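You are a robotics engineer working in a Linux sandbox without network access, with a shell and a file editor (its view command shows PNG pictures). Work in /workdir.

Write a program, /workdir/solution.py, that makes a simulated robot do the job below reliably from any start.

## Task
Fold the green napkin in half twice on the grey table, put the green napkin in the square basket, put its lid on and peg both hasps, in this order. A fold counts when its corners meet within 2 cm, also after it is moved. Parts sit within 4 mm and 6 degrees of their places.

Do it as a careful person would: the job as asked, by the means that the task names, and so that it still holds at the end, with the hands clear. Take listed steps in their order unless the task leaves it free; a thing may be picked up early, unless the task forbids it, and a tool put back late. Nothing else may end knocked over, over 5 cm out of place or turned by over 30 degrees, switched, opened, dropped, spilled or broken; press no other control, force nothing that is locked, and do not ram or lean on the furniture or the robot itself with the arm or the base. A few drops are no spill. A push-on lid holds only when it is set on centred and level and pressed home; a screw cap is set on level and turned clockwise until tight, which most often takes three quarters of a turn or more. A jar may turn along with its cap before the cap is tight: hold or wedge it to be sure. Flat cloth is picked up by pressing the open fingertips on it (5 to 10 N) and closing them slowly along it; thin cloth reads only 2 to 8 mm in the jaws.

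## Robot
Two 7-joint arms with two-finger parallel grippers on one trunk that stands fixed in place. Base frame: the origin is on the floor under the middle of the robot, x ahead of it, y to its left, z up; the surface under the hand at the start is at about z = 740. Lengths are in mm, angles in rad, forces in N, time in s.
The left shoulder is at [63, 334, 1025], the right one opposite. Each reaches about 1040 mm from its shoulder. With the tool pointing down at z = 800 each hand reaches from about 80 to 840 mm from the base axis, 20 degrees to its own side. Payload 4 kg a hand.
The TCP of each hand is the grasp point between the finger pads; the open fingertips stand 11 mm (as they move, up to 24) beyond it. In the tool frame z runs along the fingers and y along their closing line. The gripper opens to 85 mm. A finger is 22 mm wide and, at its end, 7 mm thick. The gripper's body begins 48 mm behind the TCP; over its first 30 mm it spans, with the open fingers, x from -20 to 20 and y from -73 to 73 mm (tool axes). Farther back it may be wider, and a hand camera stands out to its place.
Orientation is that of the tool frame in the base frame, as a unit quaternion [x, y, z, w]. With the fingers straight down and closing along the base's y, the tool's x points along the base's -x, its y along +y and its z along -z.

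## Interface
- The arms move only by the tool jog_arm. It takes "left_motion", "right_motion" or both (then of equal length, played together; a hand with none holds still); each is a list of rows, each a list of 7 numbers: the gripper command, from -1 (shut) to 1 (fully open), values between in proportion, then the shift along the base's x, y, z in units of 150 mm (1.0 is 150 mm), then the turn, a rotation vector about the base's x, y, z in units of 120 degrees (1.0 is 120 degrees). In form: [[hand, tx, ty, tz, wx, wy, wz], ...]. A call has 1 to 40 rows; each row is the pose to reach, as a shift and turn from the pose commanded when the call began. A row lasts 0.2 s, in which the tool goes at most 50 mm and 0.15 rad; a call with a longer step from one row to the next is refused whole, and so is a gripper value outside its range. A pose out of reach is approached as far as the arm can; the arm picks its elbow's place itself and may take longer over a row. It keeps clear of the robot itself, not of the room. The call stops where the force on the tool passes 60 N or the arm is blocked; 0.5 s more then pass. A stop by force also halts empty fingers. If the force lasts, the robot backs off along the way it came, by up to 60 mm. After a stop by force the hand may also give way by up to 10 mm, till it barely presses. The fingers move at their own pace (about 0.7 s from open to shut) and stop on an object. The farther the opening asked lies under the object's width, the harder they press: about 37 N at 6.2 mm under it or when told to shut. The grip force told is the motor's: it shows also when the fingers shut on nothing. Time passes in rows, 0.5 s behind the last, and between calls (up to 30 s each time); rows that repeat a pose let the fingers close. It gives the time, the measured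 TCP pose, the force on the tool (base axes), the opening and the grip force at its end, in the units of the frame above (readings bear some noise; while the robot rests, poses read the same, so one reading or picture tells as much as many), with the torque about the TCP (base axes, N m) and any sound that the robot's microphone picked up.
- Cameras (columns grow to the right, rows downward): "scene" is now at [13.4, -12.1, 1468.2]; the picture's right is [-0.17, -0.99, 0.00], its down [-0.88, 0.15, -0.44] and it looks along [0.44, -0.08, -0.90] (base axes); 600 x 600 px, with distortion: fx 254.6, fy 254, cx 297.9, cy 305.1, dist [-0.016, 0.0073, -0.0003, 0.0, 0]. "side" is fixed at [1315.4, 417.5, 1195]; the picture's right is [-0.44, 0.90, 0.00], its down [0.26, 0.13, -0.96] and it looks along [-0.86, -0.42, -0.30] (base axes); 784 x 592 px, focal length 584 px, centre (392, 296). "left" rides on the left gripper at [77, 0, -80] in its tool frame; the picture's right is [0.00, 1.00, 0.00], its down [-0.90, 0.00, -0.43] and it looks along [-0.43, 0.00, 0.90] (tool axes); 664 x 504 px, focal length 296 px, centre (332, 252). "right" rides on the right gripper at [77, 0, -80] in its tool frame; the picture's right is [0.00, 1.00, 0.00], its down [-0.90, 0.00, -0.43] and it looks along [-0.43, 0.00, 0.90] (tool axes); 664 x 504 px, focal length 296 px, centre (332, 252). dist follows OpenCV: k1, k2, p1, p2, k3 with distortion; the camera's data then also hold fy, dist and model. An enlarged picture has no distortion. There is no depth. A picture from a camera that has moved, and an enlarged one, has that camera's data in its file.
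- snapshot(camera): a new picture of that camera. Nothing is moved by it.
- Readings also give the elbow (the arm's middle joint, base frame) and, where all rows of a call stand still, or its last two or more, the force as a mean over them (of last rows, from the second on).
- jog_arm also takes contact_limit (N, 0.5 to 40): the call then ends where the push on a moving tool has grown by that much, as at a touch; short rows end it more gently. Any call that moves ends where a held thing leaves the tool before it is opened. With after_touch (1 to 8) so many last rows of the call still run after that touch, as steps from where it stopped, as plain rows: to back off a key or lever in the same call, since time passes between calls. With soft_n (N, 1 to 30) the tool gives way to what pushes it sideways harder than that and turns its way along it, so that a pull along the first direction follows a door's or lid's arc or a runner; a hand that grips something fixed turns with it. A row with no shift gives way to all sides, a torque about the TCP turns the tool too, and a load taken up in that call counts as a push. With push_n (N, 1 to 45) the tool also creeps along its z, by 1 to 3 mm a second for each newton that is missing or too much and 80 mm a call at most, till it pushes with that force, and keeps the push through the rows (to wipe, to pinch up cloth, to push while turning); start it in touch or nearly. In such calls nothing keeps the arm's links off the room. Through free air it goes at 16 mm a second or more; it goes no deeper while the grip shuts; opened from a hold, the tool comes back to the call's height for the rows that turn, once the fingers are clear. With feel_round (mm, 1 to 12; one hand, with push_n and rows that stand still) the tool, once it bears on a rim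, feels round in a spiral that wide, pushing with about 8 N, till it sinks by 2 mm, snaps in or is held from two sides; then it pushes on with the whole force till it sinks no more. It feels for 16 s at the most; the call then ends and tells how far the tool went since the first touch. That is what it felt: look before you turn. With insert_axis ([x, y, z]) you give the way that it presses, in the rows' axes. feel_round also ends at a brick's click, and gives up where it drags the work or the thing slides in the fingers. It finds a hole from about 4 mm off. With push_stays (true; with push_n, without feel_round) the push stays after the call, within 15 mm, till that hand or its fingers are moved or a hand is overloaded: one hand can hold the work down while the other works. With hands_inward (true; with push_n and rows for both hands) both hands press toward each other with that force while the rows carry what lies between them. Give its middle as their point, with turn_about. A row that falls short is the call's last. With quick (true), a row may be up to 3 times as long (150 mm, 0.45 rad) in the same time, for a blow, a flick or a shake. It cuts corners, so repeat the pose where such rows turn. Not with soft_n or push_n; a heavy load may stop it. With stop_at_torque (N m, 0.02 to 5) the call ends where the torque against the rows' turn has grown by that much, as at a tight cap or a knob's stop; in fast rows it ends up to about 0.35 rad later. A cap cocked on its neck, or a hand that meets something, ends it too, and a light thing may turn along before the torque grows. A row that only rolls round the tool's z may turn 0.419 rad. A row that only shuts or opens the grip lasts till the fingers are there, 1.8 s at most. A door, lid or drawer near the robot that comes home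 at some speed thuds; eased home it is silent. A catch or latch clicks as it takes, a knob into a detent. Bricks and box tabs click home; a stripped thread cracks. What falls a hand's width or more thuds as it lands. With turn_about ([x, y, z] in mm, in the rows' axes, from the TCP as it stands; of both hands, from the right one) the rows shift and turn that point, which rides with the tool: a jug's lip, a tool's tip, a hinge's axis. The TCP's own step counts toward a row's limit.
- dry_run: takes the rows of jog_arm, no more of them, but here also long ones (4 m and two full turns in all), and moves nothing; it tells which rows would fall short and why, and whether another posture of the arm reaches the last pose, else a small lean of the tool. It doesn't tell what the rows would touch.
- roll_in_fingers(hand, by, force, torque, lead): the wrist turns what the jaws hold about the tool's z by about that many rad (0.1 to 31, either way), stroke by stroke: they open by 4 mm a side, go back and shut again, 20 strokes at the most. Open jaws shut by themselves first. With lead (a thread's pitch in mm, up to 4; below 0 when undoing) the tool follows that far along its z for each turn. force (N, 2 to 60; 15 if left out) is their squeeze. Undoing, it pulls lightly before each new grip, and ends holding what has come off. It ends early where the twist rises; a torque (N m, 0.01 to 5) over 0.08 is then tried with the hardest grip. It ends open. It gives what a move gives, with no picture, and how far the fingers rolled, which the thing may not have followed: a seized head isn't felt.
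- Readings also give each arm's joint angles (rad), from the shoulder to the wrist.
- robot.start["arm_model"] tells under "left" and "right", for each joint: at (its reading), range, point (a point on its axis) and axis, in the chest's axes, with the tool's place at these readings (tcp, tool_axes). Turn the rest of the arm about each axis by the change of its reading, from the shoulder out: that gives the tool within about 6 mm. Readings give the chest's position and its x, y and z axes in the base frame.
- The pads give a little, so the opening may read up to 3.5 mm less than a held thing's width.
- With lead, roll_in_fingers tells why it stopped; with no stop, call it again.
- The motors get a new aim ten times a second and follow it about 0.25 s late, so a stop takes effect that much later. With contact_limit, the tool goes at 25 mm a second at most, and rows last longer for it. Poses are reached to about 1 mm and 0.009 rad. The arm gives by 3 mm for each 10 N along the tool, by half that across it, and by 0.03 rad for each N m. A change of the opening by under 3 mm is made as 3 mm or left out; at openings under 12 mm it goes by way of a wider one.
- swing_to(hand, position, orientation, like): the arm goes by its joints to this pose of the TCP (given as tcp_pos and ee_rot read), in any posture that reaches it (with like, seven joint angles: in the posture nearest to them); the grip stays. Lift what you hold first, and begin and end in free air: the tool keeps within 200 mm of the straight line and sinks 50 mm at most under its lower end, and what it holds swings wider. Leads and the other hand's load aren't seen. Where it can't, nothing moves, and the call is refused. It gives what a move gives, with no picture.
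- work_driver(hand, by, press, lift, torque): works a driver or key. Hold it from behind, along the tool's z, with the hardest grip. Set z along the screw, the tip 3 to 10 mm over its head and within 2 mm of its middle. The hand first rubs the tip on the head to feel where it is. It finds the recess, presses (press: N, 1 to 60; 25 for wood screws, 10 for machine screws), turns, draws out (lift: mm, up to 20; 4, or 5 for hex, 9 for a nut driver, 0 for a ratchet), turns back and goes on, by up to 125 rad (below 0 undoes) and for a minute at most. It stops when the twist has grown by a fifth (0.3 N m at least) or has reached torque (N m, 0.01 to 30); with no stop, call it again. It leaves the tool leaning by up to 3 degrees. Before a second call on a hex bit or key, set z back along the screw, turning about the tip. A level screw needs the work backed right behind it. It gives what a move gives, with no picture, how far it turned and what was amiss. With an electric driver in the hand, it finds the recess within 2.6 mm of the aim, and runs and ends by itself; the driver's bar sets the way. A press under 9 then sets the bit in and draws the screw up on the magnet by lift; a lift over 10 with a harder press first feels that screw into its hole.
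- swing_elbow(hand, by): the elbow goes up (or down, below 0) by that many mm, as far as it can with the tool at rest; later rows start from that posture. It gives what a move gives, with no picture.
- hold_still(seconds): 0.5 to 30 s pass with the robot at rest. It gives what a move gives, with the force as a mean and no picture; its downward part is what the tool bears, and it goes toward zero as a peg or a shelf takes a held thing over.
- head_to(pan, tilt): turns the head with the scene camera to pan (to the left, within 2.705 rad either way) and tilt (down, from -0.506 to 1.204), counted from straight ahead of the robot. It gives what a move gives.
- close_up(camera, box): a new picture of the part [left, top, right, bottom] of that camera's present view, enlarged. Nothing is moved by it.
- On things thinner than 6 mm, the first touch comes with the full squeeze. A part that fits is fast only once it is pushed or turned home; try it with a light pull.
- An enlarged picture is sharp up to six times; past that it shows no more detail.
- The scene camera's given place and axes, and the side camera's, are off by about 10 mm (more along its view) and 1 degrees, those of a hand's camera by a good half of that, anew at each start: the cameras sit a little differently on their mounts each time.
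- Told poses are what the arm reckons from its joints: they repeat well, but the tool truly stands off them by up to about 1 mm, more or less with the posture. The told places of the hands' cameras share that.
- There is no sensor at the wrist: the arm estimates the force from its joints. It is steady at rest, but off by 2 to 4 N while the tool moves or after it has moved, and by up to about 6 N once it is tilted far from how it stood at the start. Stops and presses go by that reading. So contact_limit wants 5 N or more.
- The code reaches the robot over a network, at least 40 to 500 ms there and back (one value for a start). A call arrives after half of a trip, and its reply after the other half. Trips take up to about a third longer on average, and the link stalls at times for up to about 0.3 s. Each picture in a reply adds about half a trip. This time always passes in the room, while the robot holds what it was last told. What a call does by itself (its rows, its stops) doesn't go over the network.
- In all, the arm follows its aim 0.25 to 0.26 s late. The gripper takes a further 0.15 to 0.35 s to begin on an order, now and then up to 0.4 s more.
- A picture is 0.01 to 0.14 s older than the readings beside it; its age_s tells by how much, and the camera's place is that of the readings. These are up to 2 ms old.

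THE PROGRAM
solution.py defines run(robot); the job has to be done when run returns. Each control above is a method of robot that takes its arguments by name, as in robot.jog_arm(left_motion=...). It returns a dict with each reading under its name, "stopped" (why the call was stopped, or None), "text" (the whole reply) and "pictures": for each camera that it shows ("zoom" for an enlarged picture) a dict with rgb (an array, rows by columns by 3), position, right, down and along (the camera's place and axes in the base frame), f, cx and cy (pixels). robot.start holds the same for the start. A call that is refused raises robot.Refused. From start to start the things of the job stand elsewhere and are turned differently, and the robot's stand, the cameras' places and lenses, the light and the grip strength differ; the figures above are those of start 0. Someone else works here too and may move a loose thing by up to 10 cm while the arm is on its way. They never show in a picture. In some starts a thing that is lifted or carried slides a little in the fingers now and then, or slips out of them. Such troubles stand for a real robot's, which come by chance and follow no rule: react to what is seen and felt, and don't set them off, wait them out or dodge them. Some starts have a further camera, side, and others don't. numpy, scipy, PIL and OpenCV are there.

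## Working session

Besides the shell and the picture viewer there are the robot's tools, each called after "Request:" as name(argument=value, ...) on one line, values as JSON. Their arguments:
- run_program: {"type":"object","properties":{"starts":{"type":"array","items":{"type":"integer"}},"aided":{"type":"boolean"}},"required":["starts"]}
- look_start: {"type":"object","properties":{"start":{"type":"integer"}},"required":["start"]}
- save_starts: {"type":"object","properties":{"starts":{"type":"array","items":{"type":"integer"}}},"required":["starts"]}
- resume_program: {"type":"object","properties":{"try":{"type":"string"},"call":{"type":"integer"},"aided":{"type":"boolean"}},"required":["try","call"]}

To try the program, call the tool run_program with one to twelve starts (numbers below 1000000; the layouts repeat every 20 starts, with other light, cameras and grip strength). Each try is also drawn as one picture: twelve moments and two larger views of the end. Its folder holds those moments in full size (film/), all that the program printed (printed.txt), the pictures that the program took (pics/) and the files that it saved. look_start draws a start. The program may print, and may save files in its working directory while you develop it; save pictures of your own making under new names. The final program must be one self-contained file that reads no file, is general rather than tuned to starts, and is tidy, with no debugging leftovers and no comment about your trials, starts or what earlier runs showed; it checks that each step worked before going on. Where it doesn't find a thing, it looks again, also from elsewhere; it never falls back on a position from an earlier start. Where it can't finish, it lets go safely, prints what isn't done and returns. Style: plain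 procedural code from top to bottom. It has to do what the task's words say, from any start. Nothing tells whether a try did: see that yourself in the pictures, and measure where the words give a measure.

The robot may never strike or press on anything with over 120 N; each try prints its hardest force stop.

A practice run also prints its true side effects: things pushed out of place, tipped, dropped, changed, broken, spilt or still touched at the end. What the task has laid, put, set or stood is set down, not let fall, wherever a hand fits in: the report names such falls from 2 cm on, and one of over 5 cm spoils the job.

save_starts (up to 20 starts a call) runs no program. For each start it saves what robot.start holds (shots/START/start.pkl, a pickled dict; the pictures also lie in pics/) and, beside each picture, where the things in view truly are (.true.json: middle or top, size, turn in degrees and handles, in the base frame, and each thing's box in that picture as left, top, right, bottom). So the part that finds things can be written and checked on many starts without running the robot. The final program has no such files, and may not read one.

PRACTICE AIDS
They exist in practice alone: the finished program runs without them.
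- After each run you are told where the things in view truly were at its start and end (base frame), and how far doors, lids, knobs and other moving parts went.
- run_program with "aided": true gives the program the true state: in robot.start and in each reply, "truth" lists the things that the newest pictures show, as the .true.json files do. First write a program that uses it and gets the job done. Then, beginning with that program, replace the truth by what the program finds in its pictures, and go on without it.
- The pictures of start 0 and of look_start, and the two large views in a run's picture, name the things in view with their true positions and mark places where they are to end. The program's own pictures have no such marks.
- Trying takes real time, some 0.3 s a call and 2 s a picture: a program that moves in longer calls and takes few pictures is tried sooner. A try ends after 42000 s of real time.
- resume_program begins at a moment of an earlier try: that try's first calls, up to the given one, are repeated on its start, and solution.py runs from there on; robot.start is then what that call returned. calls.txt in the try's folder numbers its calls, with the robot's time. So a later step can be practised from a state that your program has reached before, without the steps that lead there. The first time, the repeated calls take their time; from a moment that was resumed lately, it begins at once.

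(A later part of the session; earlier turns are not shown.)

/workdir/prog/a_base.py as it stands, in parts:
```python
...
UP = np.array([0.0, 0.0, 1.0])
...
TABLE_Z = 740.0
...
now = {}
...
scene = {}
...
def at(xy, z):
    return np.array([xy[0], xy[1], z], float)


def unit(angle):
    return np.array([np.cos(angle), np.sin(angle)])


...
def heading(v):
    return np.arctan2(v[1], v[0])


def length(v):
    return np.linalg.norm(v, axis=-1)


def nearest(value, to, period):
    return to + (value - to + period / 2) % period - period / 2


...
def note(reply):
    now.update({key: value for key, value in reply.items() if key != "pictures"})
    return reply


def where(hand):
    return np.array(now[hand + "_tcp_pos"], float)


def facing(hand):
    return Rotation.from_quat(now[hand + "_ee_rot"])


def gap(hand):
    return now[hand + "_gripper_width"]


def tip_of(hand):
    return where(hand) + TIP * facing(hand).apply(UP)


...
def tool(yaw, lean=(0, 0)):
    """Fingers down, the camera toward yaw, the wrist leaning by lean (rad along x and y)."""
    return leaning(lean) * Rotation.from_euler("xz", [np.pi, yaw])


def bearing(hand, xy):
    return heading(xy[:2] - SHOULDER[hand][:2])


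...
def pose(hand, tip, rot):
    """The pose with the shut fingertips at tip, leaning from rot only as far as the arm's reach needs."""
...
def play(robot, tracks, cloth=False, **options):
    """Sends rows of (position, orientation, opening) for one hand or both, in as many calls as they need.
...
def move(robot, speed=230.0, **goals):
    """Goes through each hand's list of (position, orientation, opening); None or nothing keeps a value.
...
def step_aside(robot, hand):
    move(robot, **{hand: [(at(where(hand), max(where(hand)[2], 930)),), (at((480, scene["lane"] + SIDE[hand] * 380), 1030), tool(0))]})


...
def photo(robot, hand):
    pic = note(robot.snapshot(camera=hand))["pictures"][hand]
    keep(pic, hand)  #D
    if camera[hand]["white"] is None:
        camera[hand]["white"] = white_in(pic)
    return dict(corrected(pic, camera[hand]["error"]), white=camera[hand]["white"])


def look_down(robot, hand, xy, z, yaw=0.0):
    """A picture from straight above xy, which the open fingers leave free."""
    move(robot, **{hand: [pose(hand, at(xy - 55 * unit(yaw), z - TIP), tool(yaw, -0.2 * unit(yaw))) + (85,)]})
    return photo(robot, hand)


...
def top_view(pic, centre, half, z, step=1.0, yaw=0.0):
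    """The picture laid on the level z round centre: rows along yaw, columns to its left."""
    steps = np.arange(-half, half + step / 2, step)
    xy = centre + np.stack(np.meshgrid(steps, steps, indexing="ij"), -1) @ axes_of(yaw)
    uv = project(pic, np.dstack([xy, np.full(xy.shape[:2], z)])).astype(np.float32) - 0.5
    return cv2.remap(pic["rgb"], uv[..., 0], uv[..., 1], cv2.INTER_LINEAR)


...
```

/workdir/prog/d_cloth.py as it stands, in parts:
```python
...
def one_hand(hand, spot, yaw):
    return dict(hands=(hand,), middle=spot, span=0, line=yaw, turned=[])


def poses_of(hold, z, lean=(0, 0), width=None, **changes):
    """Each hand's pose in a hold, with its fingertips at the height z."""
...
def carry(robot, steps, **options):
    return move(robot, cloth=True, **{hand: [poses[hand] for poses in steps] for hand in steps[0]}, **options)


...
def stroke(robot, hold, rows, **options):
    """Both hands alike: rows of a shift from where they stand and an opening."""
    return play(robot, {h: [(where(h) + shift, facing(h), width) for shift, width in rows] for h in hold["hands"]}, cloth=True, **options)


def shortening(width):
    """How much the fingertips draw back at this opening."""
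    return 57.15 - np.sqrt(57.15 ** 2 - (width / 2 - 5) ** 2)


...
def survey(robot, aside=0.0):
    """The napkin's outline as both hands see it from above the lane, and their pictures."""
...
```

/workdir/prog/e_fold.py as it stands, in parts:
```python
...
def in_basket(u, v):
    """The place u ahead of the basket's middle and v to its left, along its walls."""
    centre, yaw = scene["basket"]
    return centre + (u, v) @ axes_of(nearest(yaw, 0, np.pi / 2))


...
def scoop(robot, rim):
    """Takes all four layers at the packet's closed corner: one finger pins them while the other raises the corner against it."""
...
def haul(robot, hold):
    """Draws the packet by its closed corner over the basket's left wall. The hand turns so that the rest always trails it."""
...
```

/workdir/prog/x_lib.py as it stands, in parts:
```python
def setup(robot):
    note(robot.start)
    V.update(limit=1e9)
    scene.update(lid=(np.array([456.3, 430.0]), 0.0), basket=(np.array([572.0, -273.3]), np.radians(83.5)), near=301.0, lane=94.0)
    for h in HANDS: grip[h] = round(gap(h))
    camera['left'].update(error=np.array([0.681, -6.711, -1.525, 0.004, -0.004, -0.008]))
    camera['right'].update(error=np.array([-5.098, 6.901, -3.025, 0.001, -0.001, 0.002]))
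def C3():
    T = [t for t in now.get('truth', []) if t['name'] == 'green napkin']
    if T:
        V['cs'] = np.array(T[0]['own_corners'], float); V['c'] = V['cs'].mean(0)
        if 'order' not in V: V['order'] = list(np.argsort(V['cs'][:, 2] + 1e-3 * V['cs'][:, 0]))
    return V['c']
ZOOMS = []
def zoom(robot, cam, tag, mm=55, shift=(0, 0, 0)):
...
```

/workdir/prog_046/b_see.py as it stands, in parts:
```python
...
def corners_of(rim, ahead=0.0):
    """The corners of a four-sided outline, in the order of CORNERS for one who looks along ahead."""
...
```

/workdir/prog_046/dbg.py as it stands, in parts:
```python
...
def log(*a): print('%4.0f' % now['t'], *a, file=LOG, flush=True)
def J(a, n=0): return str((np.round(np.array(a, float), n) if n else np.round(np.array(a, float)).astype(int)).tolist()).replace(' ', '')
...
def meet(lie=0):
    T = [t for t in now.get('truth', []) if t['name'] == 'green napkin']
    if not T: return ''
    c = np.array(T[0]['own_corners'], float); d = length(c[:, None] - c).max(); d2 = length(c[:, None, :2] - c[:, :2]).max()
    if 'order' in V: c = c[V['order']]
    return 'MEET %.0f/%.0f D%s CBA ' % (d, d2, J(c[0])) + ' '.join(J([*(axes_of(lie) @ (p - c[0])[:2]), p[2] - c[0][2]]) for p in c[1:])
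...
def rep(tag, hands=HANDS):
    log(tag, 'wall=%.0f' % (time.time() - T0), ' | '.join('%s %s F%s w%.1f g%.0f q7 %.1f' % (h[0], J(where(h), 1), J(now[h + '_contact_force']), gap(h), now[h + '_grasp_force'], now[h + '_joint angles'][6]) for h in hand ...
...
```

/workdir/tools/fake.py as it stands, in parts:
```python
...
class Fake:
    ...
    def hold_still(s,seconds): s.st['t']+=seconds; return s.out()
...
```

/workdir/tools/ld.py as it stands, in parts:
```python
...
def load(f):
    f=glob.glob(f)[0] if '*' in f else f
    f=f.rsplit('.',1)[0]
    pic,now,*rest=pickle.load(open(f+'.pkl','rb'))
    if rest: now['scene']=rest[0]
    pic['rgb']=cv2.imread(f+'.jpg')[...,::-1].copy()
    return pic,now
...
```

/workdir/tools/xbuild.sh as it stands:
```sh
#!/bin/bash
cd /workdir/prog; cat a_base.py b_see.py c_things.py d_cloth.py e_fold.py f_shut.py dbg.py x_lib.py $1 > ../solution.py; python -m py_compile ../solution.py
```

```bash
cd /workdir; cat prog/f_shut.py prog/dbg.py prog/x_lib.py prog/x_4.py; cat tools/lg.sh tools/new.py tools/ed.py
```

```text
# ---------------------------------------------------------------- the lid and the pegs

def put_lid_on(robot):
    """The left hand brings the lid to where the right one reaches it, and that sets it on the basket."""
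    for attempt in range(5):
        clear = np.vstack(outlines(scene["basket"]))[:, 1].max() + 175
        middle = np.array([max(scene["near"] + 170, 450), max(np.clip(scene["lane"] + 20, -50, 185), clear)])
        hand = "left" if scene["lid"][0][1] > middle[1] + 40 else "right"
        step_aside(robot, "right" if hand == "left" else "left")
        shift_lid(robot, hand, middle, scene["basket"][1], lambda lid: length(lid[0] - middle) < 40)
        step_aside(robot, "left")
        locate_basket(robot)
        centre, yaw = scene["basket"]
        if not locate(robot, "right", "lid", LID_Z, 3):
            continue
        down = carry_lid(robot, "right", centre + min(attempt, 2) * unit(dice.uniform(-np.pi, np.pi)), yaw, SHUT_Z)
        if down and locate(robot, "right", "lid", SHUT_Z, 2):
            if length(scene["lid"][0] - centre) < 8 and abs(nearest(scene["lid"][1] - yaw, 0, np.pi)) < 0.05:
                return
    raise Failed("the lid would not sit on the basket")


def best_turn(point, lean, yaws):
    """Of these yaws the orientation, leaning toward its camera, with which the right hand best reaches a peg's head at point."""
    parts = np.array([[0, 32, 5], [0, -32, 5], [0, 55, -35], [0, -55, -35], [20, 73, -70], [20, -73, -70], [-20, 73, -70], [-20, -73, -70], [105, 0, -85]])
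    options = []
    for yaw in yaws:
        rot, twist = tool(yaw, lean * unit(yaw)), abs(nearest(yaw - bearing("right", point), 0, 2 * np.pi))
        room = min(max(-inside(outlines(scene["lid"])[0], part[:2]), 5 * (part[2] - SHUT_Z)) for part in point + rot.apply(parts))
        if twist < 2.5 and room > 4 and all(reaches("right", point + z * UP - 15 * rot.apply(UP), rot) for z in (0, 50)):
            options.append((twist - min(room, 25) / 10, rot))
    return min(options, key=lambda option: option[0])[1] if options else None


def peg_plan(head, shank, goal):
    """The orientations in which to take a peg and to set it upright at goal; shank is the way a lying peg points, else None."""
    round_about = np.arange(-np.pi, np.pi, 0.15)
    for lean in (0, 0.15, -0.15, 0.3, -0.3, 0.45, -0.45) if shank is None else (-0.85, -0.7, -0.95):
        take = best_turn(head, lean, round_about if shank is None else [shank])
        put = best_turn(goal, lean if shank is None else lean + 1.38, round_about)
        if take is not None and put is not None:
            return take, put
    return None


def take_peg(robot, head, rot, lying):
    """Grips a peg by its head. Gives the TCP's place from the head in the tool's axes, or None."""
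    offset = np.array([4, 0, -17] if lying else [0, 0, -15])
    move(robot, right=[pose("right", at(head, 850), rot) + (45,), (head + rot.apply(offset) + 32 * UP, rot)])
    stopped = move(robot, contact_limit=6, right=[(head + rot.apply(offset),)])
    if not stopped or length(where("right") - head - rot.apply(offset)) < 5:
        offset = rot.inv().apply(where("right") - head)
        move(robot, right=[(None, None, 0)])
        rep('peg', ['right'])  #D
        if 19 < gap("right") < 26:
            return offset
    move(robot, right=[(None, None, 45), (where("right") + 70 * UP,)])
    return None


def carry_peg(robot, goal, rot, offset):
    """Carries the held peg clear of the lid and its knob, and lowers its head to goal. Tells if it got there."""
    above = where("right") + (SHUT_Z + 70 - where("right")[2] + 30) * UP
    aim = goal + rot.apply(offset)
    move(robot, right=[(above,), (at(aim, above[2]), rot), (aim + 33 * UP,)])
    see(robot, 'overhole', 'right')  #D
    return gap("right") > 15 and set_down(robot, "right", aim[:2], aim[2] + 4)


def peg_hasp(robot, hole, spot):
    """Takes the peg that is near spot and puts it in the hole; if it doesn't go in, it is set back on the table.

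    A peg that lies so that the hand can't set it upright is only laid down anew, a better way round.
    """
    level = SHUT_Z if inside(outlines(scene["lid"])[0], spot) > 0 else TABLE_Z
    for _ in range(3):
        pic = look_down(robot, "right", spot, level + 190, bearing("right", spot))
        seen = pegs_in(pic, spot, 110, level + 25)
        if not seen:
            return
        spot, shank = min(seen, key=lambda peg: length(peg[0] - spot))
        if length(spot - pic["position"][:2]) < 25:
            break
    lying = length(shank) > 23
    head = at(spot, level + (11.5 if lying else 32))
    head[:2] = on_plane(pic, project(pic, at(spot, level + 25)[None]), head[2])[0]
    log('PEG', J(head, 1), 'shank', J(shank), 'cam', J(pic['position']), truth('peg'))  #D
    goal, spare = at(hole, SHUT_Z + 9), np.array([max(scene["near"] + 150, 440), scene["basket"][0][1] + 270])
    plan = peg_plan(head, heading(shank) if lying else None, goal)
    if plan is None and lying:
        goal, take = at(spare, TABLE_Z + 11.5), pose("right", head, tool(nearest(heading(shank), bearing("right", head), np.pi)))[1]
        plan = take, Rotation.from_euler("z", bearing("right", spare) - np.pi / 2 - heading(shank)) * take
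    if plan is None:
        raise Failed("a peg or its hasp is out of reach")
    offset = take_peg(robot, head, plan[0], lying)
    if offset is None:
        return
    if not carry_peg(robot, goal, plan[1], offset) and gap("right") > 15 and goal[2] > RIM_Z:
        carry_peg(robot, at(spare, TABLE_Z + 32), plan[1], offset)
    move(robot, right=[(None, None, 40), (where("right") - 40 * facing("right").apply(UP) + 30 * UP,)])


def peg_hasps(robot):
    for _ in range(9):
        pic = locate(robot, "right", "lid", SHUT_Z)
        if pic is None:
            raise Failed("the lid no longer sits on the basket")
        scene["basket"] = scene["lid"]
        heads = [head for head, _ in pegs_in(pic, scene["lid"][0], 200, SHUT_Z + 12)]
        empty = [hole for hole in holes() if all(length(head - hole) > 6 for head in heads)]
        log('EMPTY', J(empty, 1), 'heads', J(heads, 1), truth('peg'))  #D
        if not empty:
            return
        hole = min(empty, key=lambda hole: length(hole - SHOULDER["right"][:2]))
        peg_hasp(robot, hole, min(loose_pegs(robot, 1), key=lambda peg: length(peg - SHOULDER["right"][:2])))
    raise Failed("a peg would not go into its hasp")


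def withdraw(robot):
    """Sets down whatever is held, opens the hands and lifts them clear."""
    for hand in HANDS:
        if grip[hand] < 5:
            move(robot, cloth=True, contact_limit=6, **{hand: [(at(where(hand), TABLE_Z + TIP + 2),)]})
            move(robot, **{hand: [(None, None, 45)]})
        move(robot, **{hand: [pose(hand, at(tip_of(hand), max(tip_of(hand)[2], 1000)), facing(hand)) + (max(grip[hand], 45),)]})


def run(robot):
    note(robot.start)
    begin(robot)  #D
    steps = [("folding the napkin and putting it in the basket", stow_napkin), ("putting the lid on", put_lid_on), ("pegging the hasps", peg_hasps)]
    try:
        for hand in HANDS:
            stand_ready(robot, hand)
        calibrate(robot)
        clear_lane(robot)
        if V.get('nocloth'): steps.pop(0)  #D
        if V.get("nolid"): del steps[1:]  #D
        while steps:
            steps[0][1](robot)
            log('DONE', steps[0][0], 't=%.0f' % now['t'])  #D
            steps.pop(0)
    except (Failed, robot.Refused) as reason:
        print(f"Stopped: {reason}. Not done: {', '.join(name for name, _ in steps)}.")
        log('FAILED', reason)  #D
    withdraw(robot)


import time, pickle
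LOG = open('log.txt', 'w'); T0 = time.time(); NPIC = [0]; TAG = ['']; V = {}
def log(*a): print('%4.0f' % now['t'], *a, file=LOG, flush=True)
def J(a, n=0): return str((np.round(np.array(a, float), n) if n else np.round(np.array(a, float)).astype(int)).tolist()).replace(' ', '')
def truth(name):
    T = [t for t in now.get('truth', []) if t['name'] in ('green ' + name, 'plaited ' + name, 'basket ' + name)]
    return 'T ' + ' '.join(J(t['own_corners']) + ' top%d' % (t['top_z'] - 740) if name == 'napkin' else J(t['centre']) + ' %d/%d' % (nearest(t['yaw'] + 90, 0, 180), t['tilt']) for t in T)
def meet(lie=0):
    T = [t for t in now.get('truth', []) if t['name'] == 'green napkin']
    if not T: return ''
    c = np.array(T[0]['own_corners'], float); d = length(c[:, None] - c).max(); d2 = length(c[:, None, :2] - c[:, :2]).max()
    if 'order' in V: c = c[V['order']]
    return 'MEET %.0f/%.0f D%s CBA ' % (d, d2, J(c[0])) + ' '.join(J([*(axes_of(lie) @ (p - c[0])[:2]), p[2] - c[0][2]]) for p in c[1:])
def set_order(corners):
    T = [t for t in now.get('truth', []) if t['name'] == 'green napkin']
    if T: V['order'] = [int(length(np.array(T[0]['own_corners'])[:, :2] - corners[i]).argmin()) for i in (3, 0, 1, 2)]
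def rep(tag, hands=HANDS):
    log(tag, 'wall=%.0f' % (time.time() - T0), ' | '.join('%s %s F%s w%.1f g%.0f q7 %.1f' % (h[0], J(where(h), 1), J(now[h + '_contact_force']), gap(h), now[h + '_grasp_force'], now[h + '_joint angles'][6]) for h in hands))
def keep(pic, hand):
    NPIC[0] += 1; name = 'p%02d_%s_%s' % (NPIC[0], hand, TAG[0] or __import__('sys')._getframe(2).f_code.co_name); TAG[0] = ''
    cv2.imwrite(name + '.jpg', pic['rgb'][..., ::-1], [1, 95])
    pickle.dump((dict(corrected({k: v for k, v in pic.items() if k != 'rgb'}, camera[hand]['error']), white=camera[hand]['white']), dict(now), dict(scene)), open(name + '.pkl', 'wb'))
def see(robot, tag, hand='right'):
    if 'truth' not in robot.start: return
    TAG[0] = tag; photo(robot, hand); log('##', tag, 'p%d' % NPIC[0], '%.1f/%.1f' % (gap('left'), gap('right')), truth('peg' if 'hole' in tag else 'napkin'))
def short(state, stopped, options):
    for h in state:
        e = length(where(h) - state[h][0]), (facing(h) * state[h][1].inv()).magnitude()
        if not stopped and (e[0] > 9 or e[1] > 0.05) and 'push_n' not in options: log('SHORT', h, np.round(e, 2), J(state[h][0]), now[h + '_joint angles'], __import__('sys')._getframe(2).f_code.co_name)
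LAYOUTS = {0: [413, -354, 1079, 376, 18, 1059, 13, -12, 1468], 1: [478, -259, 996, 441, 132, 1071, 14, -8, 1472], 2: [470, -561, 1019, 376, 0, 1042, 3, -18, 1466], 3: [498, -382, 1021, 535, 97, 1003, 27, -9, 1486], 4: [519, -430, 1044, 454, 75, 1024, 10, -3, 1469], 5: [508, -530, 1034, 376, 10, 992, 28, -19, 1490], 6: [480, -518, 1078, 374, 41, 1059, 18, -14, 1477], 7: [492, -569, 1017, 376, -10, 1035, 20, -22, 1481], 8: [461, -473, 1084, 375, 21, 1009, 18, -15, 1477], 9: [420, -345, 1087, 541, 48, 1092, 22, -10, 1481], 10: [500, -373, 1010, 455, 67, 1073, 9, -16, 1470], 11: [472, -270, 1027, 520, 159, 1024, 10, -10, 1470], 12: [496, -223, 1001, 525, 142, 1033, 24, -6, 1482], 13: [472, -344, 1054, 375, 28, 1035, 15, -9, 1474], 14: [469, -370, 1079, 376, 27, 1017, 9, -13, 1470], 15: [434, -327, 1078, 376, 18, 1005, 16, -11, 1475], 16: [490, -236, 993, 502, 209, 1035, 10, -1, 1468], 17: [462, -286, 1014, 436, 146, 1094, 6, -4, 1466], 18: [486, -243, 1025, 436, 145, 1094, 15, -3, 1474], 19: [407, -477, 1099, 543, -27, 1060, 26, -7, 1486], 20: [474, -410, 1015, 458, 44, 1000, 13, -16, 1473], 24: [464, -284, 1082, 457, 56, 1012, 26, -5, 1485], 26: [483, -404, 1053, 375, -28, 1098, 9, -12, 1470], 28: [463, -423, 1014, 454, 76, 1031, 11, -14, 1471], 29: [466, -281, 1046, 450, 97, 1098, 20, -11, 1478], 30: [481, -356, 1016, 536, 86, 1002, 20, -16, 1478], 32: [526, -263, 992, 437, 143, 1077, 18, -3, 1476], 33: [432, -329, 1053, 374, 42, 1045, 21, -11, 1480], 44: [532, -348, 991, 452, 84, 1062, 22, -6, 1480], 46: [416, -352, 1078, 457, 49, 1002, 12, -16, 1473], 49: [430, -332, 1078, 454, 72, 1047, 18, -8, 1477], 53: [467, -277, 1016, 374, 41, 1016, 35, -10, 1498], 64: [517, -355, 1005, 528, 128, 1005, 26, -6, 1485], 66: [469, -428, 993, 376, 5, 1012, 16, -17, 1476], 69: [472, -413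, 1056, 531, 116, 993, 25, -7, 1483], 84: [437, -324, 1082, 539, 74, 1090, 21, -5, 1479], 86: [451, -435, 1067, 542, 40, 1096, 20, -17, 1480], 89: [465, -281, 1070, 374, 35, 1033, 25, -9, 1484]}
def begin(robot):
    v = np.array(list(robot.start['right_tcp_pos']) + list(robot.start['left_tcp_pos']) + list(robot.start['pictures']['scene']['position']))
    k = min(LAYOUTS, key=lambda k: np.abs(v - LAYOUTS[k]).sum())
    V.update(variant(k)); log('layout', k, V)

def setup(robot):
    note(robot.start)
    V.update(limit=1e9)
    scene.update(lid=(np.array([456.3, 430.0]), 0.0), basket=(np.array([572.0, -273.3]), np.radians(83.5)), near=301.0, lane=94.0)
    for h in HANDS: grip[h] = round(gap(h))
    camera['left'].update(error=np.array([0.681, -6.711, -1.525, 0.004, -0.004, -0.008]))
    camera['right'].update(error=np.array([-5.098, 6.901, -3.025, 0.001, -0.001, 0.002]))
def C3():
    T = [t for t in now.get('truth', []) if t['name'] == 'green napkin']
    if T:
        V['cs'] = np.array(T[0]['own_corners'], float); V['c'] = V['cs'].mean(0)
        if 'order' not in V: V['order'] = list(np.argsort(V['cs'][:, 2] + 1e-3 * V['cs'][:, 0]))
    return V['c']
ZOOMS = []
def zoom(robot, cam, tag, mm=55, shift=(0, 0, 0)):
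    try: pic = note(robot.snapshot(camera=cam))['pictures'][cam]
    except Exception as e: log('nocam', cam); return
    if cam in HANDS: pic = corrected(pic, camera[cam]['error'])
    c = C3() + shift; u, v = project(pic, c); r = mm * pic['f'] / ((c - pic['position']) @ pic['along'])
    try: z = note(robot.close_up(camera=cam, box=[float(u - r), float(v - r), float(u + r), float(v + r)]))['pictures']['zoom']
    except Exception as e: log('nozoom', cam, e); return
    im = z['rgb']; m = min(im.shape[:2]); o = (im.shape[1] - m) // 2; im = np.ascontiguousarray(cv2.resize(im[:m, o:o + m], (400, 400), interpolation=cv2.INTER_AREA))
    cv2.putText(im, '%s %s t%.0f' % (tag, cam, now['t']), (4, 16), 0, 0.55, (255, 0, 0), 2); ZOOMS.append(im)
    ims = ZOOMS + [0 * im] * (-len(ZOOMS) % 4)
    cv2.imwrite('zooms.jpg', np.vstack([np.hstack(ims[i:i + 4]) for i in range(0, len(ims), 4)])[..., ::-1])
    log('Z', tag, cam, meet(), 'tip', J(tip_of('left')), 'w%.1f/%.1f' % (gap('left'), gap('right')))
def gather(robot, hand, pinned, inward, wide, share=1.0, level=TABLE_Z):
    """inner finger's pad at pinned; the outer one comes in from wide; share 1: inner finger stands still"""
    hold = one_hand(hand, pinned, nearest(heading(inward) - np.pi / 2, bearing(hand, pinned), np.pi))
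    def at_opening(width):
        return poses_of(hold, level - shortening(width), middle=pinned - (wide / 2 - share * (wide - width) / 2) * inward)[hand][:2]
    first, rot = at_opening(wide)
    move(robot, **{hand: [(first + z * UP, rot, wide) for z in (80, 40, 6)]})
    widths = np.r_[[wide] * 4, np.linspace(wide, 8, int(wide / 4.4)), 4, 0, 0, 0]
    play(robot, {hand: [(at_opening(max(w, 4))[0] - first + where(hand), rot, order) for w, order in zip(widths, np.r_[widths[1:], 0])]}, cloth=True, push_n=9)
    if gap(hand) > 9: note(robot.hold_still(seconds=1))
    rep('GATHER', [hand]); hold['middle'] = tip_of(hand)[:2]
    return hold
def run(robot):
    setup(robot)
    zoom(robot, 'side', 'start', 70)
    tip = V['c'][:2].copy(); inward = unit(-0.75 * np.pi)
    step_aside(robot, 'right')
    hold = gather(robot, 'left', tip + 80 * inward, inward, 52)
    zoom(robot, 'side', 'shut', 70)
    carry(robot, [poses_of(hold, 800)], speed=120)
    zoom(robot, 'side', 'up', 70)
    m = np.array([500., 100.])
    carry(robot, [poses_of(hold, 900, middle=hold['middle'] + 50 * inward), poses_of(hold, 990, middle=m)], speed=150)
    zoom(robot, 'side', 'hang', 150, (0, 0, -100)); zoom(robot, 'scene', 'hang', 150, (0, 0, -100))
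    carry(robot, [poses_of(hold, z, middle=m - s * inward) for s, z in ((0, 915), (40, 890), (110, 830), (180, 765), (190, 748))], speed=150)
    zoom(robot, 'side', 'laid', 150, (-60, -60, 0))
    rows = [(0, 0)] * 3 + [(w / 2, w) for w in (14, 23, 32, 41, 50)] + [(25, 50)] * 2
    stroke(robot, hold, [(at(-inward * x, 0), w) for x, w in rows], push_n=6)
    stroke(robot, hold, [(25 * UP, 50), (60 * UP, 50), (100 * UP, 50)])
    zoom(robot, 'side', 'end', 70); zoom(robot, 'scene', 'end', 150, (-80, -80, 0))
#!/bin/bash
# lg.sh run pattern starts... : compact log lines
r=$1; p=$2; shift 2
for s in "$@"; do echo "== $s"; grep -E "$p" runs/${r}_start$s/log.txt | sed -E 's/,74[012]\]/]/g; s/stopped stopped in row [0-9]+ /STOP /; s/; the commanded.*//; s/wall=[0-9]+ //' | cut -c1-${W:-175}; done
import sys; sys.path.insert(0,'/workdir/tools')
from ld import *
log=lambda *a:None
for f in ('a_base','b_see','c_things','d_cloth','e_fold','f_shut'): exec(open(f'/workdir/prog/{f}.py').read())
J=lambda a,n=0:str((np.round(a,n) if n else np.round(a).astype(int)).tolist()).replace(' ','')
def files(run,s,pat): return sorted(glob.glob(f'/workdir/runs/{run}_start{s}/p*{pat}.jpg'),key=lambda f:int(f.split('/')[-1][1:].split('_')[0]))
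def grid(ims,cols,out):
    h,w=ims[0].shape[:2]; ims=ims+[np.zeros_like(ims[0])]*(-len(ims)%cols)
    cv2.imwrite(out,np.vstack([np.hstack(ims[i:i+cols]) for i in range(0,len(ims),cols)])[...,::-1])
def label(im,t):
    im=np.ascontiguousarray(im); cv2.putText(im,str(t),(4,16),0,0.55,(255,0,0),2); return im
def surveys(run,s):
    out=[]
    for L in files(run,s,'left_survey'):
        n=int(L.split('/')[-1][1:].split('_')[0]); R=glob.glob(L.rsplit('/',1)[0]+'/p%02d_right_survey.jpg'%(n+1))[0]
        (a,st),(b,st2)=load(L),load(R); st['truth']=st.get('truth',[])+st2.get('truth',[]); out.append(({'left':a,'right':b},st))
    return out
def mosaic(v,c,half,z=741,step=1.0):
    a,b=top_view(v['left'],c,half,z,step),top_view(v['right'],c,half,z,step); n=a.shape[1]//2; a[:,:n]=b[:,:n]; return np.ascontiguousarray(a[::-1,::-1])
def mark(im,c,half,p,col,step=1.0,t=None):
    uv=(int((c[1]+half-p[1])/step),int((c[0]+half-p[0])/step)); cv2.circle(im,uv,3,col,-1)
    if t is not None: cv2.putText(im,str(t),(uv[0]+4,uv[1]-4),0,0.5,col,2)
def sub(f,a,b,n=1):
    s=open('/workdir/prog/'+f).read(); assert s.count(a)>=1,(f,a); open('/workdir/prog/'+f,'w').write(s.replace(a,b) if n==0 else s.replace(a,b,n))
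def between(f,a,b,new):
    s=open('/workdir/prog/'+f).read(); i=s.index(a); j=s.index(b,i) if b else len(s); open('/workdir/prog/'+f,'w').write(s[:i]+new+s[j:])
```

```bash
cd /workdir; cat >> prog/x_lib.py <<'EOF'
def spin(robot, hand, centre, turn, shift=(0, 0), width=85):
    yaw = bearing(hand, centre) - turn / 2
    hold = one_hand(hand, np.array(centre, float), yaw)
    carry(robot, [poses_of(hold, TABLE_Z + 12 + z - shortening(width), width=width) for z in (90, 30, 3)])
    p, r = where(hand), facing(hand); n = int(max(abs(turn) / 0.12, length(np.array(shift, float)) / 20)) + 1
    rows = [(p, r, width)] * 4 + [(p + s * at(shift, 0), Rotation.from_euler('z', s * turn) * r, width) for s in np.linspace(0, 1, n + 1)[1:]]
    play(robot, {hand: rows + rows[-1:]}, cloth=True, push_n=6)
    rep('SPUN', [hand])
    stroke(robot, hold, [(20 * UP, width), (45 * UP, width), (90 * UP, width)])
def top(robot, hand, tag, centre, half=130, z=750):
    pic = photo(robot, hand); C3()
    im = np.ascontiguousarray(cv2.resize(top_view(pic, np.array(centre, float), half, z, 0.5)[::-1, ::-1], (400, 400), interpolation=cv2.INTER_AREA))
    cv2.putText(im, '%s t%.0f' % (tag, now['t']), (4, 16), 0, 0.55, (255, 0, 0), 2); ZOOMS.append(im)
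    ims = ZOOMS + [0 * im] * (-len(ZOOMS) % 4)
    cv2.imwrite('zooms.jpg', np.vstack([np.hstack(ims[i:i + 4]) for i in range(0, len(ims), 4)])[..., ::-1])
    log('TOP', tag, meet())
    return pic
PATH = ((44, 180, 812), (44, 130, 820), (44, 80, 820), (44, 20, 810), (32, -35, 795), (-8, -62, 775), (-62, -72, 753))
EOF
cat > prog/x_5.py <<'EOF'
def run(robot):
    setup(robot); V['path'] = PATH
    rim, views = survey(robot, 85)
    top(robot, 'left', 'start', rim.mean(0))
    step_aside(robot, 'right')
    spin(robot, 'left', corners_of(rim).mean(0), np.pi / 2)
    rim, views = survey(robot, 85)
    top(robot, 'left', 'spun', rim.mean(0), 150)
    move(robot, left=[pose("left", at((540, scene["lane"] + 300), 1000), tool(0, (0, 0.5)))])
    hold = scoop(robot, rim)
    zoom(robot, 'side', 'shut', 150)
    if hold:
        haul(robot, hold)
        look_down(robot, 'right', scene['basket'][0], 1075)
        top(robot, 'right', 'end', scene['basket'][0])
EOF
tools/xbuild.sh x_5.py
```

```text
(no output)
```

Request:
resume_program(try="053_start64", call=106, aided=true)

```text
start 64: the program ran to its end; ended at 259 s after 25 calls; force stops 0; side effects: none; picture: runs/055_start64/film.png
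truly, at the start (base frame, mm): green napkin middle [530.0, -9.0, 758.0], its own corners [[501.0, 0.0, 741.0], [434.0, -81.0, 741.0], [612.0, -126.0, 741.0], [640.0, 124.0, 741.0]], 37% lying open; grey table top [635.0, -90.0, 740.0], turned -90.0 degrees; square basket top [572.0, -274.0, 745.0], turned -6.0 degrees; plaited basket middle [572.0, -274.0, 770.0], turned -6.0 degrees; plaited lid middle [464.0, 422.0, 759.0], turned -149.0 degrees; basket peg middle [333.0, -222.0, 760.0], turned -105.0 degrees; basket peg middle [326.0, -348.0, 760.0], turned -72.0 degrees; folded blue t-shirt middle [481.0, -555.0, 771.0], turned -89.0 degrees; folded blue t-shirt middle [480.0, -563.0, 750.0], turned -91.0 degrees
truly, at the end (base frame, mm): green napkin middle [570.0, -295.0, 751.0], its own corners [[510.0, -188.0, 747.0], [500.0, -200.0, 746.0], [503.0, -203.0, 746.0], [576.0, -211.0, 748.0]], 26% lying open; grey table top [635.0, -90.0, 740.0], turned -90.0 degrees; square basket top [570.0, -277.0, 745.0], turned -6.0 degrees; plaited basket middle [570.0, -277.0, 770.0], turned -6.0 degrees; plaited lid middle [457.0, 429.0, 759.0], turned -90.0 degrees; basket peg middle [333.0, -222.0, 760.0], turned -105.0 degrees; basket peg middle [326.0, -348.0, 760.0], turned -72.0 degrees; folded blue t-shirt middle [481.0, -555.0, 771.0], turned -89.0 degrees; folded blue t-shirt middle [480.0, -563.0, 750.0], turned -91.0 degrees
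```

```bash
cd /workdir; cut -c1-220 runs/055_start64/log.txt
```

```text
 212 TOP start MEET 17/17 D[673,273,742] CBA [3,-1,0] [5,-3,1] [16,-5,2]
 226 SPUN wall=113 l [596.3,186.0,753.3] F[2,-1,5] w85.4 g0 q7 -0.8
 231 TOP spun MEET 16/16 D[510,265,743] CBA [0,3,-1] [2,5,0] [5,15,1]
 243 SCOOP wall=271 l [540.2,405.5,1021.6] F[2,-3,0] w50.3 g0 q7 0.5 | r [543.4,128.8,766.6] F[-1,-3,8] w3.1 g15 q7 -1.6
 243 Z shut side MEET 16/16 D[506,260,743] CBA [1,4,0] [3,5,1] [5,15,1] tip [540,394,1000] w50.3/3.1
 243 ## Tshut p7 50.3/3.1 T [[511,275,744],[509,265,744],[506,260,743],[507,264,743]] top28
 250 ## Tgate p8 50.3/3.1 T [[543,59,743],[545,49,743],[546,43,741],[546,47,741]] top53
 254 HAULED wall=490 l [540.3,405.6,1021.5] F[3,-3,0] w50.3 g0 q7 0.5 | r [502.5,-337.5,778.0] F[1,1,2] w3.1 g16 q7 -0.9
 258 TOP end MEET 77/77 D[503,-203,746] CBA [73,-8,2] [-3,3,0] [7,15,1]
```

View /workdir/runs/055_start64/zooms.jpg

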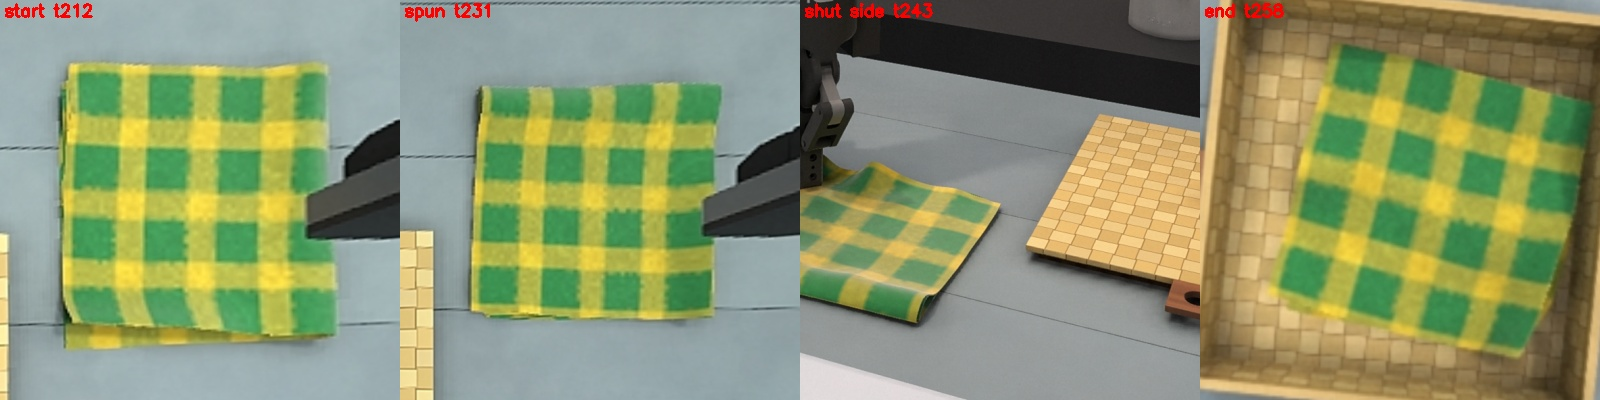

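```bash
cd /workdir; cat >> prog/x_lib.py <<'EOF'
def scoop2(robot, tip, inward, deep=45, wide=57):
    pinned = tip + deep * inward
    hold = one_hand("right", pinned, heading(inward) - np.pi / 2)
    def at_opening(width):
        return poses_of(hold, TABLE_Z - shortening(width), middle=pinned - width / 2 * inward)["right"][:2]
    first, rot = at_opening(wide)
    move(robot, right=[(first + z * UP, rot, wide) for z in (80, 40, 4)])
    widths = np.r_[[wide] * 4, np.linspace(wide, 8, int(wide / 4.3)), 4, 0, 0, 0]
    rows = [(at_opening(max(width, 4))[0] - first + where("right"), rot, order) for width, order in zip(widths, np.r_[widths[1:], 0])]
    play(robot, {"right": rows}, cloth=True, push_n=8)
    if gap("right") > 9: note(robot.hold_still(seconds=1))
    rep('SCOOP')
    hold["middle"] = tip_of("right")[:2]
    return hold
def haul2(robot, hold, path, tail, zooms=()):
    trail = 110; steps = [poses_of(hold, 765)]
    for i, (u, v, z) in enumerate(path):
        way = heading(in_basket(u, v) - tail)
        tail = in_basket(u, v) - trail * unit(way)
        steps.append(poses_of(hold, z, middle=in_basket(u, v), line=way + np.pi / 2))
        if i in zooms:
            carry(robot, steps, speed=150); steps = []; zoom(robot, 'side', 'h%d' % i, 150, (0, 60, 0))
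    if steps: carry(robot, steps, speed=150)
    rep('HAULED')
    stroke(robot, hold, [(at(unit(way) * w / 2, 0), w) for w in (14, 20, 20, 20)] + [(at(unit(way) * 10, z), 20) for z in (25, 50, 80, 120)])
EOF
cat > prog/x_6.py <<'EOF'
def run(robot):
    setup(robot)
    zoom(robot, 'side', 'start', 70)
    step_aside(robot, 'right')
    spin(robot, 'left', (590, 183), -0.75 * np.pi, (10, -60))
    move(robot, left=[pose("left", at((540, scene["lane"] + 300), 1000), tool(0, (0, 0.5)))])
    zoom(robot, 'side', 'spun', 70)
    tip = V['cs'][V['cs'][:, 1].argmin(), :2]; tip[0] = V['c'][0]
    hold = scoop2(robot, tip, unit(np.pi / 2))
    zoom(robot, 'side', 'shut', 70)
    haul2(robot, hold, PATH, hold['middle'] + (0, 110), (2, 4))
    look_down(robot, 'right', scene['basket'][0], 1075)
    top(robot, 'right', 'end', scene['basket'][0])
    zoom(robot, 'right', 'end', 60)
EOF
tools/xbuild.sh x_6.py
```

```text
(no output)
```

Request:
resume_program(try="053_start64", call=106, aided=true)

```text
start 64: the program ran to its end; ended at 251 s after 26 calls; force stops 0; side effects: none; picture: runs/056_start64/film.png
truly, at the start (base frame, mm): green napkin middle [530.0, -9.0, 758.0], its own corners [[501.0, 0.0, 741.0], [434.0, -81.0, 741.0], [612.0, -126.0, 741.0], [640.0, 124.0, 741.0]], 37% lying open; grey table top [635.0, -90.0, 740.0], turned -90.0 degrees; square basket top [572.0, -274.0, 745.0], turned -6.0 degrees; plaited basket middle [572.0, -274.0, 770.0], turned -6.0 degrees; plaited lid middle [464.0, 422.0, 759.0], turned -149.0 degrees; basket peg middle [333.0, -222.0, 760.0], turned -105.0 degrees; basket peg middle [326.0, -348.0, 760.0], turned -72.0 degrees; folded blue t-shirt middle [481.0, -555.0, 771.0], turned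 -89.0 degrees; folded blue t-shirt middle [480.0, -563.0, 750.0], turned -91.0 degrees
truly, at the end (base frame, mm): green napkin middle [570.0, -197.0, 764.0], its own corners [[456.0, -321.0, 746.0], [476.0, -339.0, 753.0], [596.0, -151.0, 744.0], [595.0, -152.0, 744.0]], 35% lying open; grey table top [635.0, -90.0, 740.0], turned -90.0 degrees; square basket top [570.0, -278.0, 745.0], turned -6.0 degrees; plaited basket middle [570.0, -278.0, 770.0], turned -6.0 degrees; plaited lid middle [457.0, 429.0, 759.0], turned -90.0 degrees; basket peg middle [333.0, -222.0, 760.0], turned -105.0 degrees; basket peg middle [326.0, -348.0, 760.0], turned -72.0 degrees; folded blue t-shirt middle [481.0, -555.0, 771.0], turned -89.0 degrees; folded blue t-shirt middle [480.0, -563.0, 750.0], turned -91.0 degrees
```

```bash
cd /workdir; cut -c1-220 runs/056_start64/log.txt
```

```text
 211 Z start side MEET 17/17 D[673,273,742] CBA [3,-1,0] [5,-3,1] [16,-5,2] tip [480,310,1026] w50.3/50.3
 223 SPUN wall=95 l [601.0,122.6,752.8] F[0,0,7] w86.2 g2 q7 0.6
 227 Z spun side MEET 21/21 D[707,49,743] CBA [-1,-4,-1] [-3,-6,0] [-13,-16,0] tip [539,395,1000] w85.0/50.3
 237 SCOOP wall=228 l [539.4,406.2,1021.1] F[3,0,1] w85.0 g0 q7 0.2 | r [704.0,72.1,767.3] F[1,-3,8] w3.9 g6 q7 -0.6
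 237 Z shut side MEET 31/30 D[707,70,741] CBA [-2,-1,-1] [-9,3,8] [-30,-5,5] tip [539,394,1000] w85.0/3.9
 241 Z h2 side MEET 264/256 D[707,26,746] CBA [-1,-5,-1] [-95,-222,75] [-116,-228,65] tip [540,394,1000] w85.0/1.6
 243 Z h4 side MEET 215/209 D[645,-122,745] CBA [-2,-2,0] [-55,-188,58] [-76,-195,49] tip [540,394,1000] w85.0/1.6
 245 HAULED wall=344 l [539.6,406.2,1020.8] F[3,-1,1] w85.0 g0 q7 0.2 | r [502.9,-337.8,776.9] F[1,-1,0] w1.6 g41 q7 -0.8
 250 TOP end MEET 223/223 D[596,-151,744] CBA [-1,-1,0] [-120,-188,9] [-140,-170,2]
 250 Z end right MEET 223/223 D[596,-151,744] CBA [-1,-1,0] [-120,-188,9] [-140,-170,2] tip [539,394,1000] w85.0/85.0
```

View /workdir/runs/056_start64/zooms.jpg

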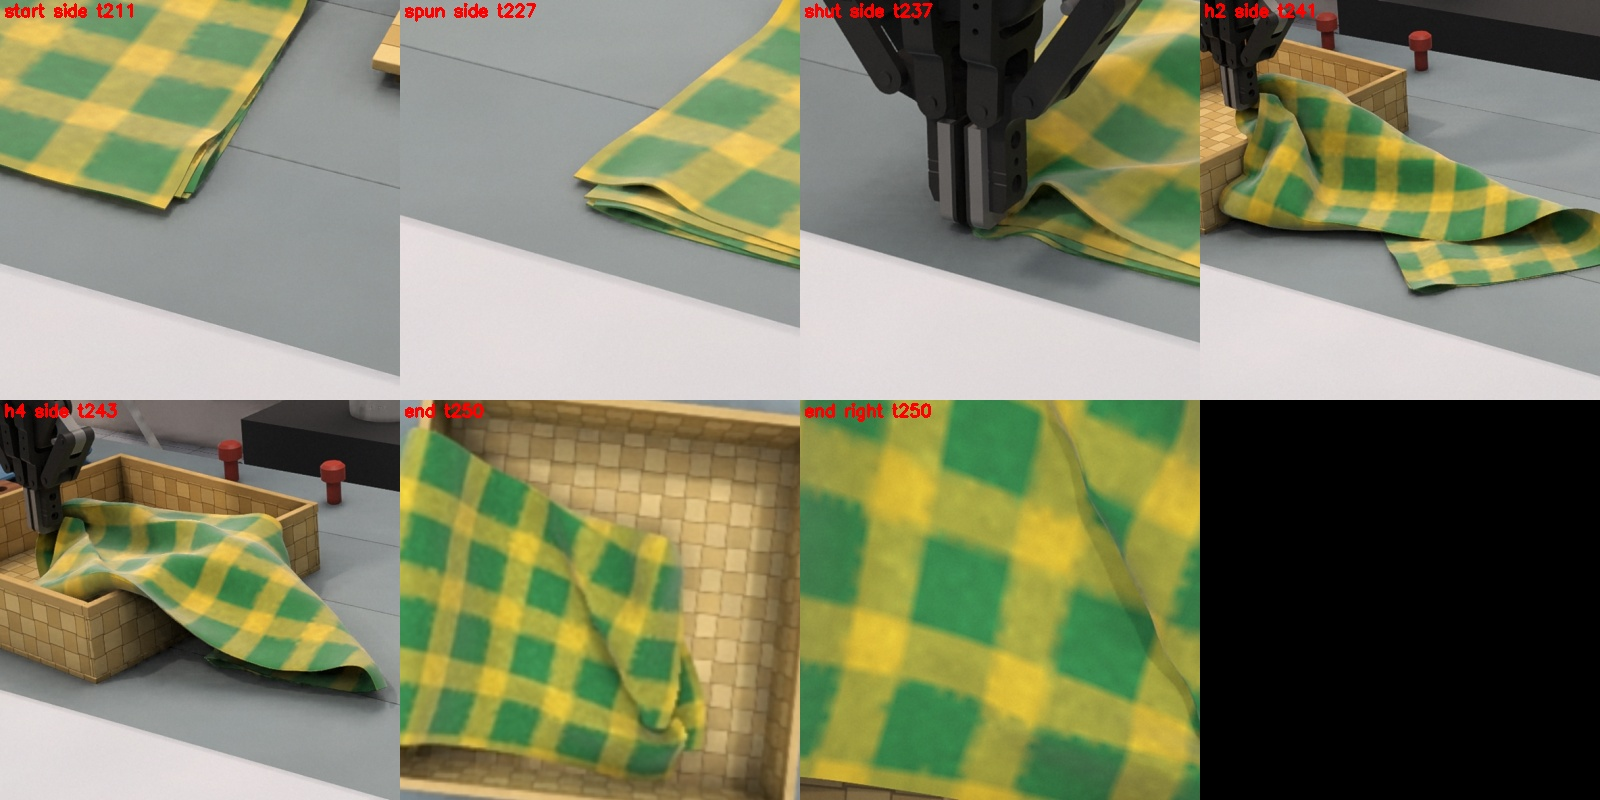

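```bash
cd /workdir; cat >> prog/x_lib.py <<'EOF'
def lie_now():
    mid = np.array([t for t in now['truth'] if t['name'] == 'green napkin'][0]['centre'], float)[:2]
    return mid, unit(heading(mid - V['c'][:2]))
EOF
python - <<'EOF'
import json,glob
f=glob.glob('/workdir/shots/64/pics/*scene*.true.json')[0]; print([t for t in json.load(open(f)) if 'napkin' in t['name']] if isinstance(json.load(open(f)),list) else json.load(open(f)))
EOF
sed -n 107,116p runs/056_start64/calls.txt | cut -c1-250; head -12 runs/056_start64/calls.txt | cut -c1-250
```

```text
{'time_s': 0.0, 'things': [{'name': 'green napkin', 'centre': [530.0, -9.0, 758.0], 'corners': [[658.0, 129.0, 741.0], [619.0, 136.0, 741.0], [434.0, -81.0, 741.0], [598.0, -151.0, 752.0]], 'top_z': 809.0, 'own_corners': [[501.0, 0.0, 741.0], [434.0, -81.0, 741.0], [612.0, -126.0, 741.0], [640.0, 124.0, 741.0]], 'lies_open': 0.37, 'box': [241, 280, 341, 349]}, {'name': 'grey table', 'top': [635.0, -90.0, 740.0], 'size': [1340.0, 690.0], 'yaw': -90.0}, {'name': 'square basket', 'top': [572.0, -274.0, 745.0], 'size': [224.0, 224.0], 'yaw': -6.0}, {'name': 'plaited basket', 'centre': [572.0, -274.0, 770.0], 'size': [236.0, 304.0, 60.0], 'yaw': -6.0, 'tilt': 0, 'foot_top_z': [740.0, 800.0], 'box': [332, 256, 446, 336]}, {'name': 'plaited lid', 'centre': [464.0, 422.0, 759.0], 'size': [236.0, 304.0, 38.0], 'yaw': -149.0, 'tilt': 0, 'foot_top_z': [740.0, 778.0], 'box': [69, 299, 191, 413]}, {'name': 'basket peg', 'centre': [333.0, -222.0, 760.0], 'size': [23.0, 23.0, 40.0], 'yaw': -105.0, 'tilt': 0, 'foot_top_z': [740.0, 780.0], 'box': [383, 369, 394, 382]}, {'name': 'basket peg', 'centre': [326.0, -348.0, 760.0], 'size': [23.0, 23.0, 40.0], 'yaw': -72.0, 'tilt': 0, 'foot_top_z': [740.0, 780.0], 'box': [435, 367, 448, 380]},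 {'name': 'folded blue t-shirt', 'centre': [481.0, -555.0, 771.0], 'size': [189.0, 229.0, 21.0], 'yaw': -89.0, 'tilt': 0, 'foot_top_z': [761.0, 782.0], 'box': [453, 281, 549, 352]}, {'name': 'folded blue t-shirt', 'centre': [480.0, -563.0, 750.0], 'size': [189.0, 229.0, 21.0], 'yaw': -91.0, 'tilt': 0, 'foot_top_z': [738.0, 762.0], 'box': [454, 294, 546, 357]}]}
107 210.8 s snapshot
108 211.1 s close_up
109 214.6 s jog_arm
110 217.0 s jog_arm
111 222.7 s jog_arm
112 224.1 s jog_arm
113 227.2 s jog_arm
114 227.3 s snapshot
115 227.6 s close_up
116 231.6 s jog_arm
1 8.6 s swing_to
2 13.5 s jog_arm
3 14.7 s jog_arm
4 14.9 s snapshot
5 16.2 s jog_arm
6 16.4 s snapshot
7 18.2 s jog_arm
8 18.3 s snapshot
9 18.5 s snapshot
10 21.1 s jog_arm
11 21.3 s snapshot
12 21.5 s snapshot
```

```bash
cd /workdir; cat > prog/x_6.py <<'EOF'
def run(robot):
    setup(robot)
    zoom(robot, 'side', 'start', 70)
    step_aside(robot, 'right')
    for share in (0.5, 1):
        mid, inward = lie_now()
        spin(robot, 'left', mid, share * nearest(np.pi / 2 - heading(inward), 0, 2 * np.pi), share * ((615, 130) - mid))
        zoom(robot, 'side', 'spun', 70); log('lie', J(lie_now()[0]), heading(lie_now()[1]))
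    move(robot, left=[pose("left", at((540, scene["lane"] + 300), 1000), tool(0, (0, 0.5)))])
    mid, inward = lie_now()
    tip = V['c'][:2] + ((V['cs'][:, :2] - V['c'][:2]) @ inward).min() * inward
    hold = scoop2(robot, tip, inward, 55, 67)
    zoom(robot, 'side', 'shut', 70)
    haul2(robot, hold, PATH, hold['middle'] + 110 * inward, (2, 4))
    look_down(robot, 'right', scene['basket'][0], 1075)
    top(robot, 'right', 'end', scene['basket'][0])
    zoom(robot, 'right', 'end', 60)
EOF
tools/xbuild.sh x_6.py
```

```text
(no output)
```

Request:
resume_program(try="053_start64", call=106, aided=true)

```text
start 64: the program ran to its end; ended at 259 s after 31 calls; force stops 0; side effects: none; picture: runs/057_start64/film.png
truly, at the start (base frame, mm): green napkin middle [530.0, -9.0, 758.0], its own corners [[501.0, 0.0, 741.0], [434.0, -81.0, 741.0], [612.0, -126.0, 741.0], [640.0, 124.0, 741.0]], 37% lying open; grey table top [635.0, -90.0, 740.0], turned -90.0 degrees; square basket top [572.0, -274.0, 745.0], turned -6.0 degrees; plaited basket middle [572.0, -274.0, 770.0], turned -6.0 degrees; plaited lid middle [464.0, 422.0, 759.0], turned -149.0 degrees; basket peg middle [333.0, -222.0, 760.0], turned -105.0 degrees; basket peg middle [326.0, -348.0, 760.0], turned -72.0 degrees; folded blue t-shirt middle [481.0, -555.0, 771.0], turned -89.0 degrees; folded blue t-shirt middle [480.0, -563.0, 750.0], turned -91.0 degrees
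truly, at the end (base frame, mm): green napkin middle [568.0, -268.0, 762.0], its own corners [[463.0, -334.0, 769.0], [476.0, -362.0, 764.0], [491.0, -362.0, 766.0], [671.0, -158.0, 787.0]], 27% lying open; grey table top [635.0, -90.0, 740.0], turned -90.0 degrees; square basket top [570.0, -279.0, 745.0], turned -6.0 degrees; plaited basket middle [570.0, -279.0, 770.0], turned -6.0 degrees; plaited lid middle [457.0, 429.0, 759.0], turned -90.0 degrees; basket peg middle [333.0, -222.0, 760.0], turned -105.0 degrees; basket peg middle [326.0, -348.0, 760.0], turned -72.0 degrees; folded blue t-shirt middle [481.0, -555.0, 771.0], turned -89.0 degrees; folded blue t-shirt middle [480.0, -563.0, 750.0], turned -91.0 degrees
```

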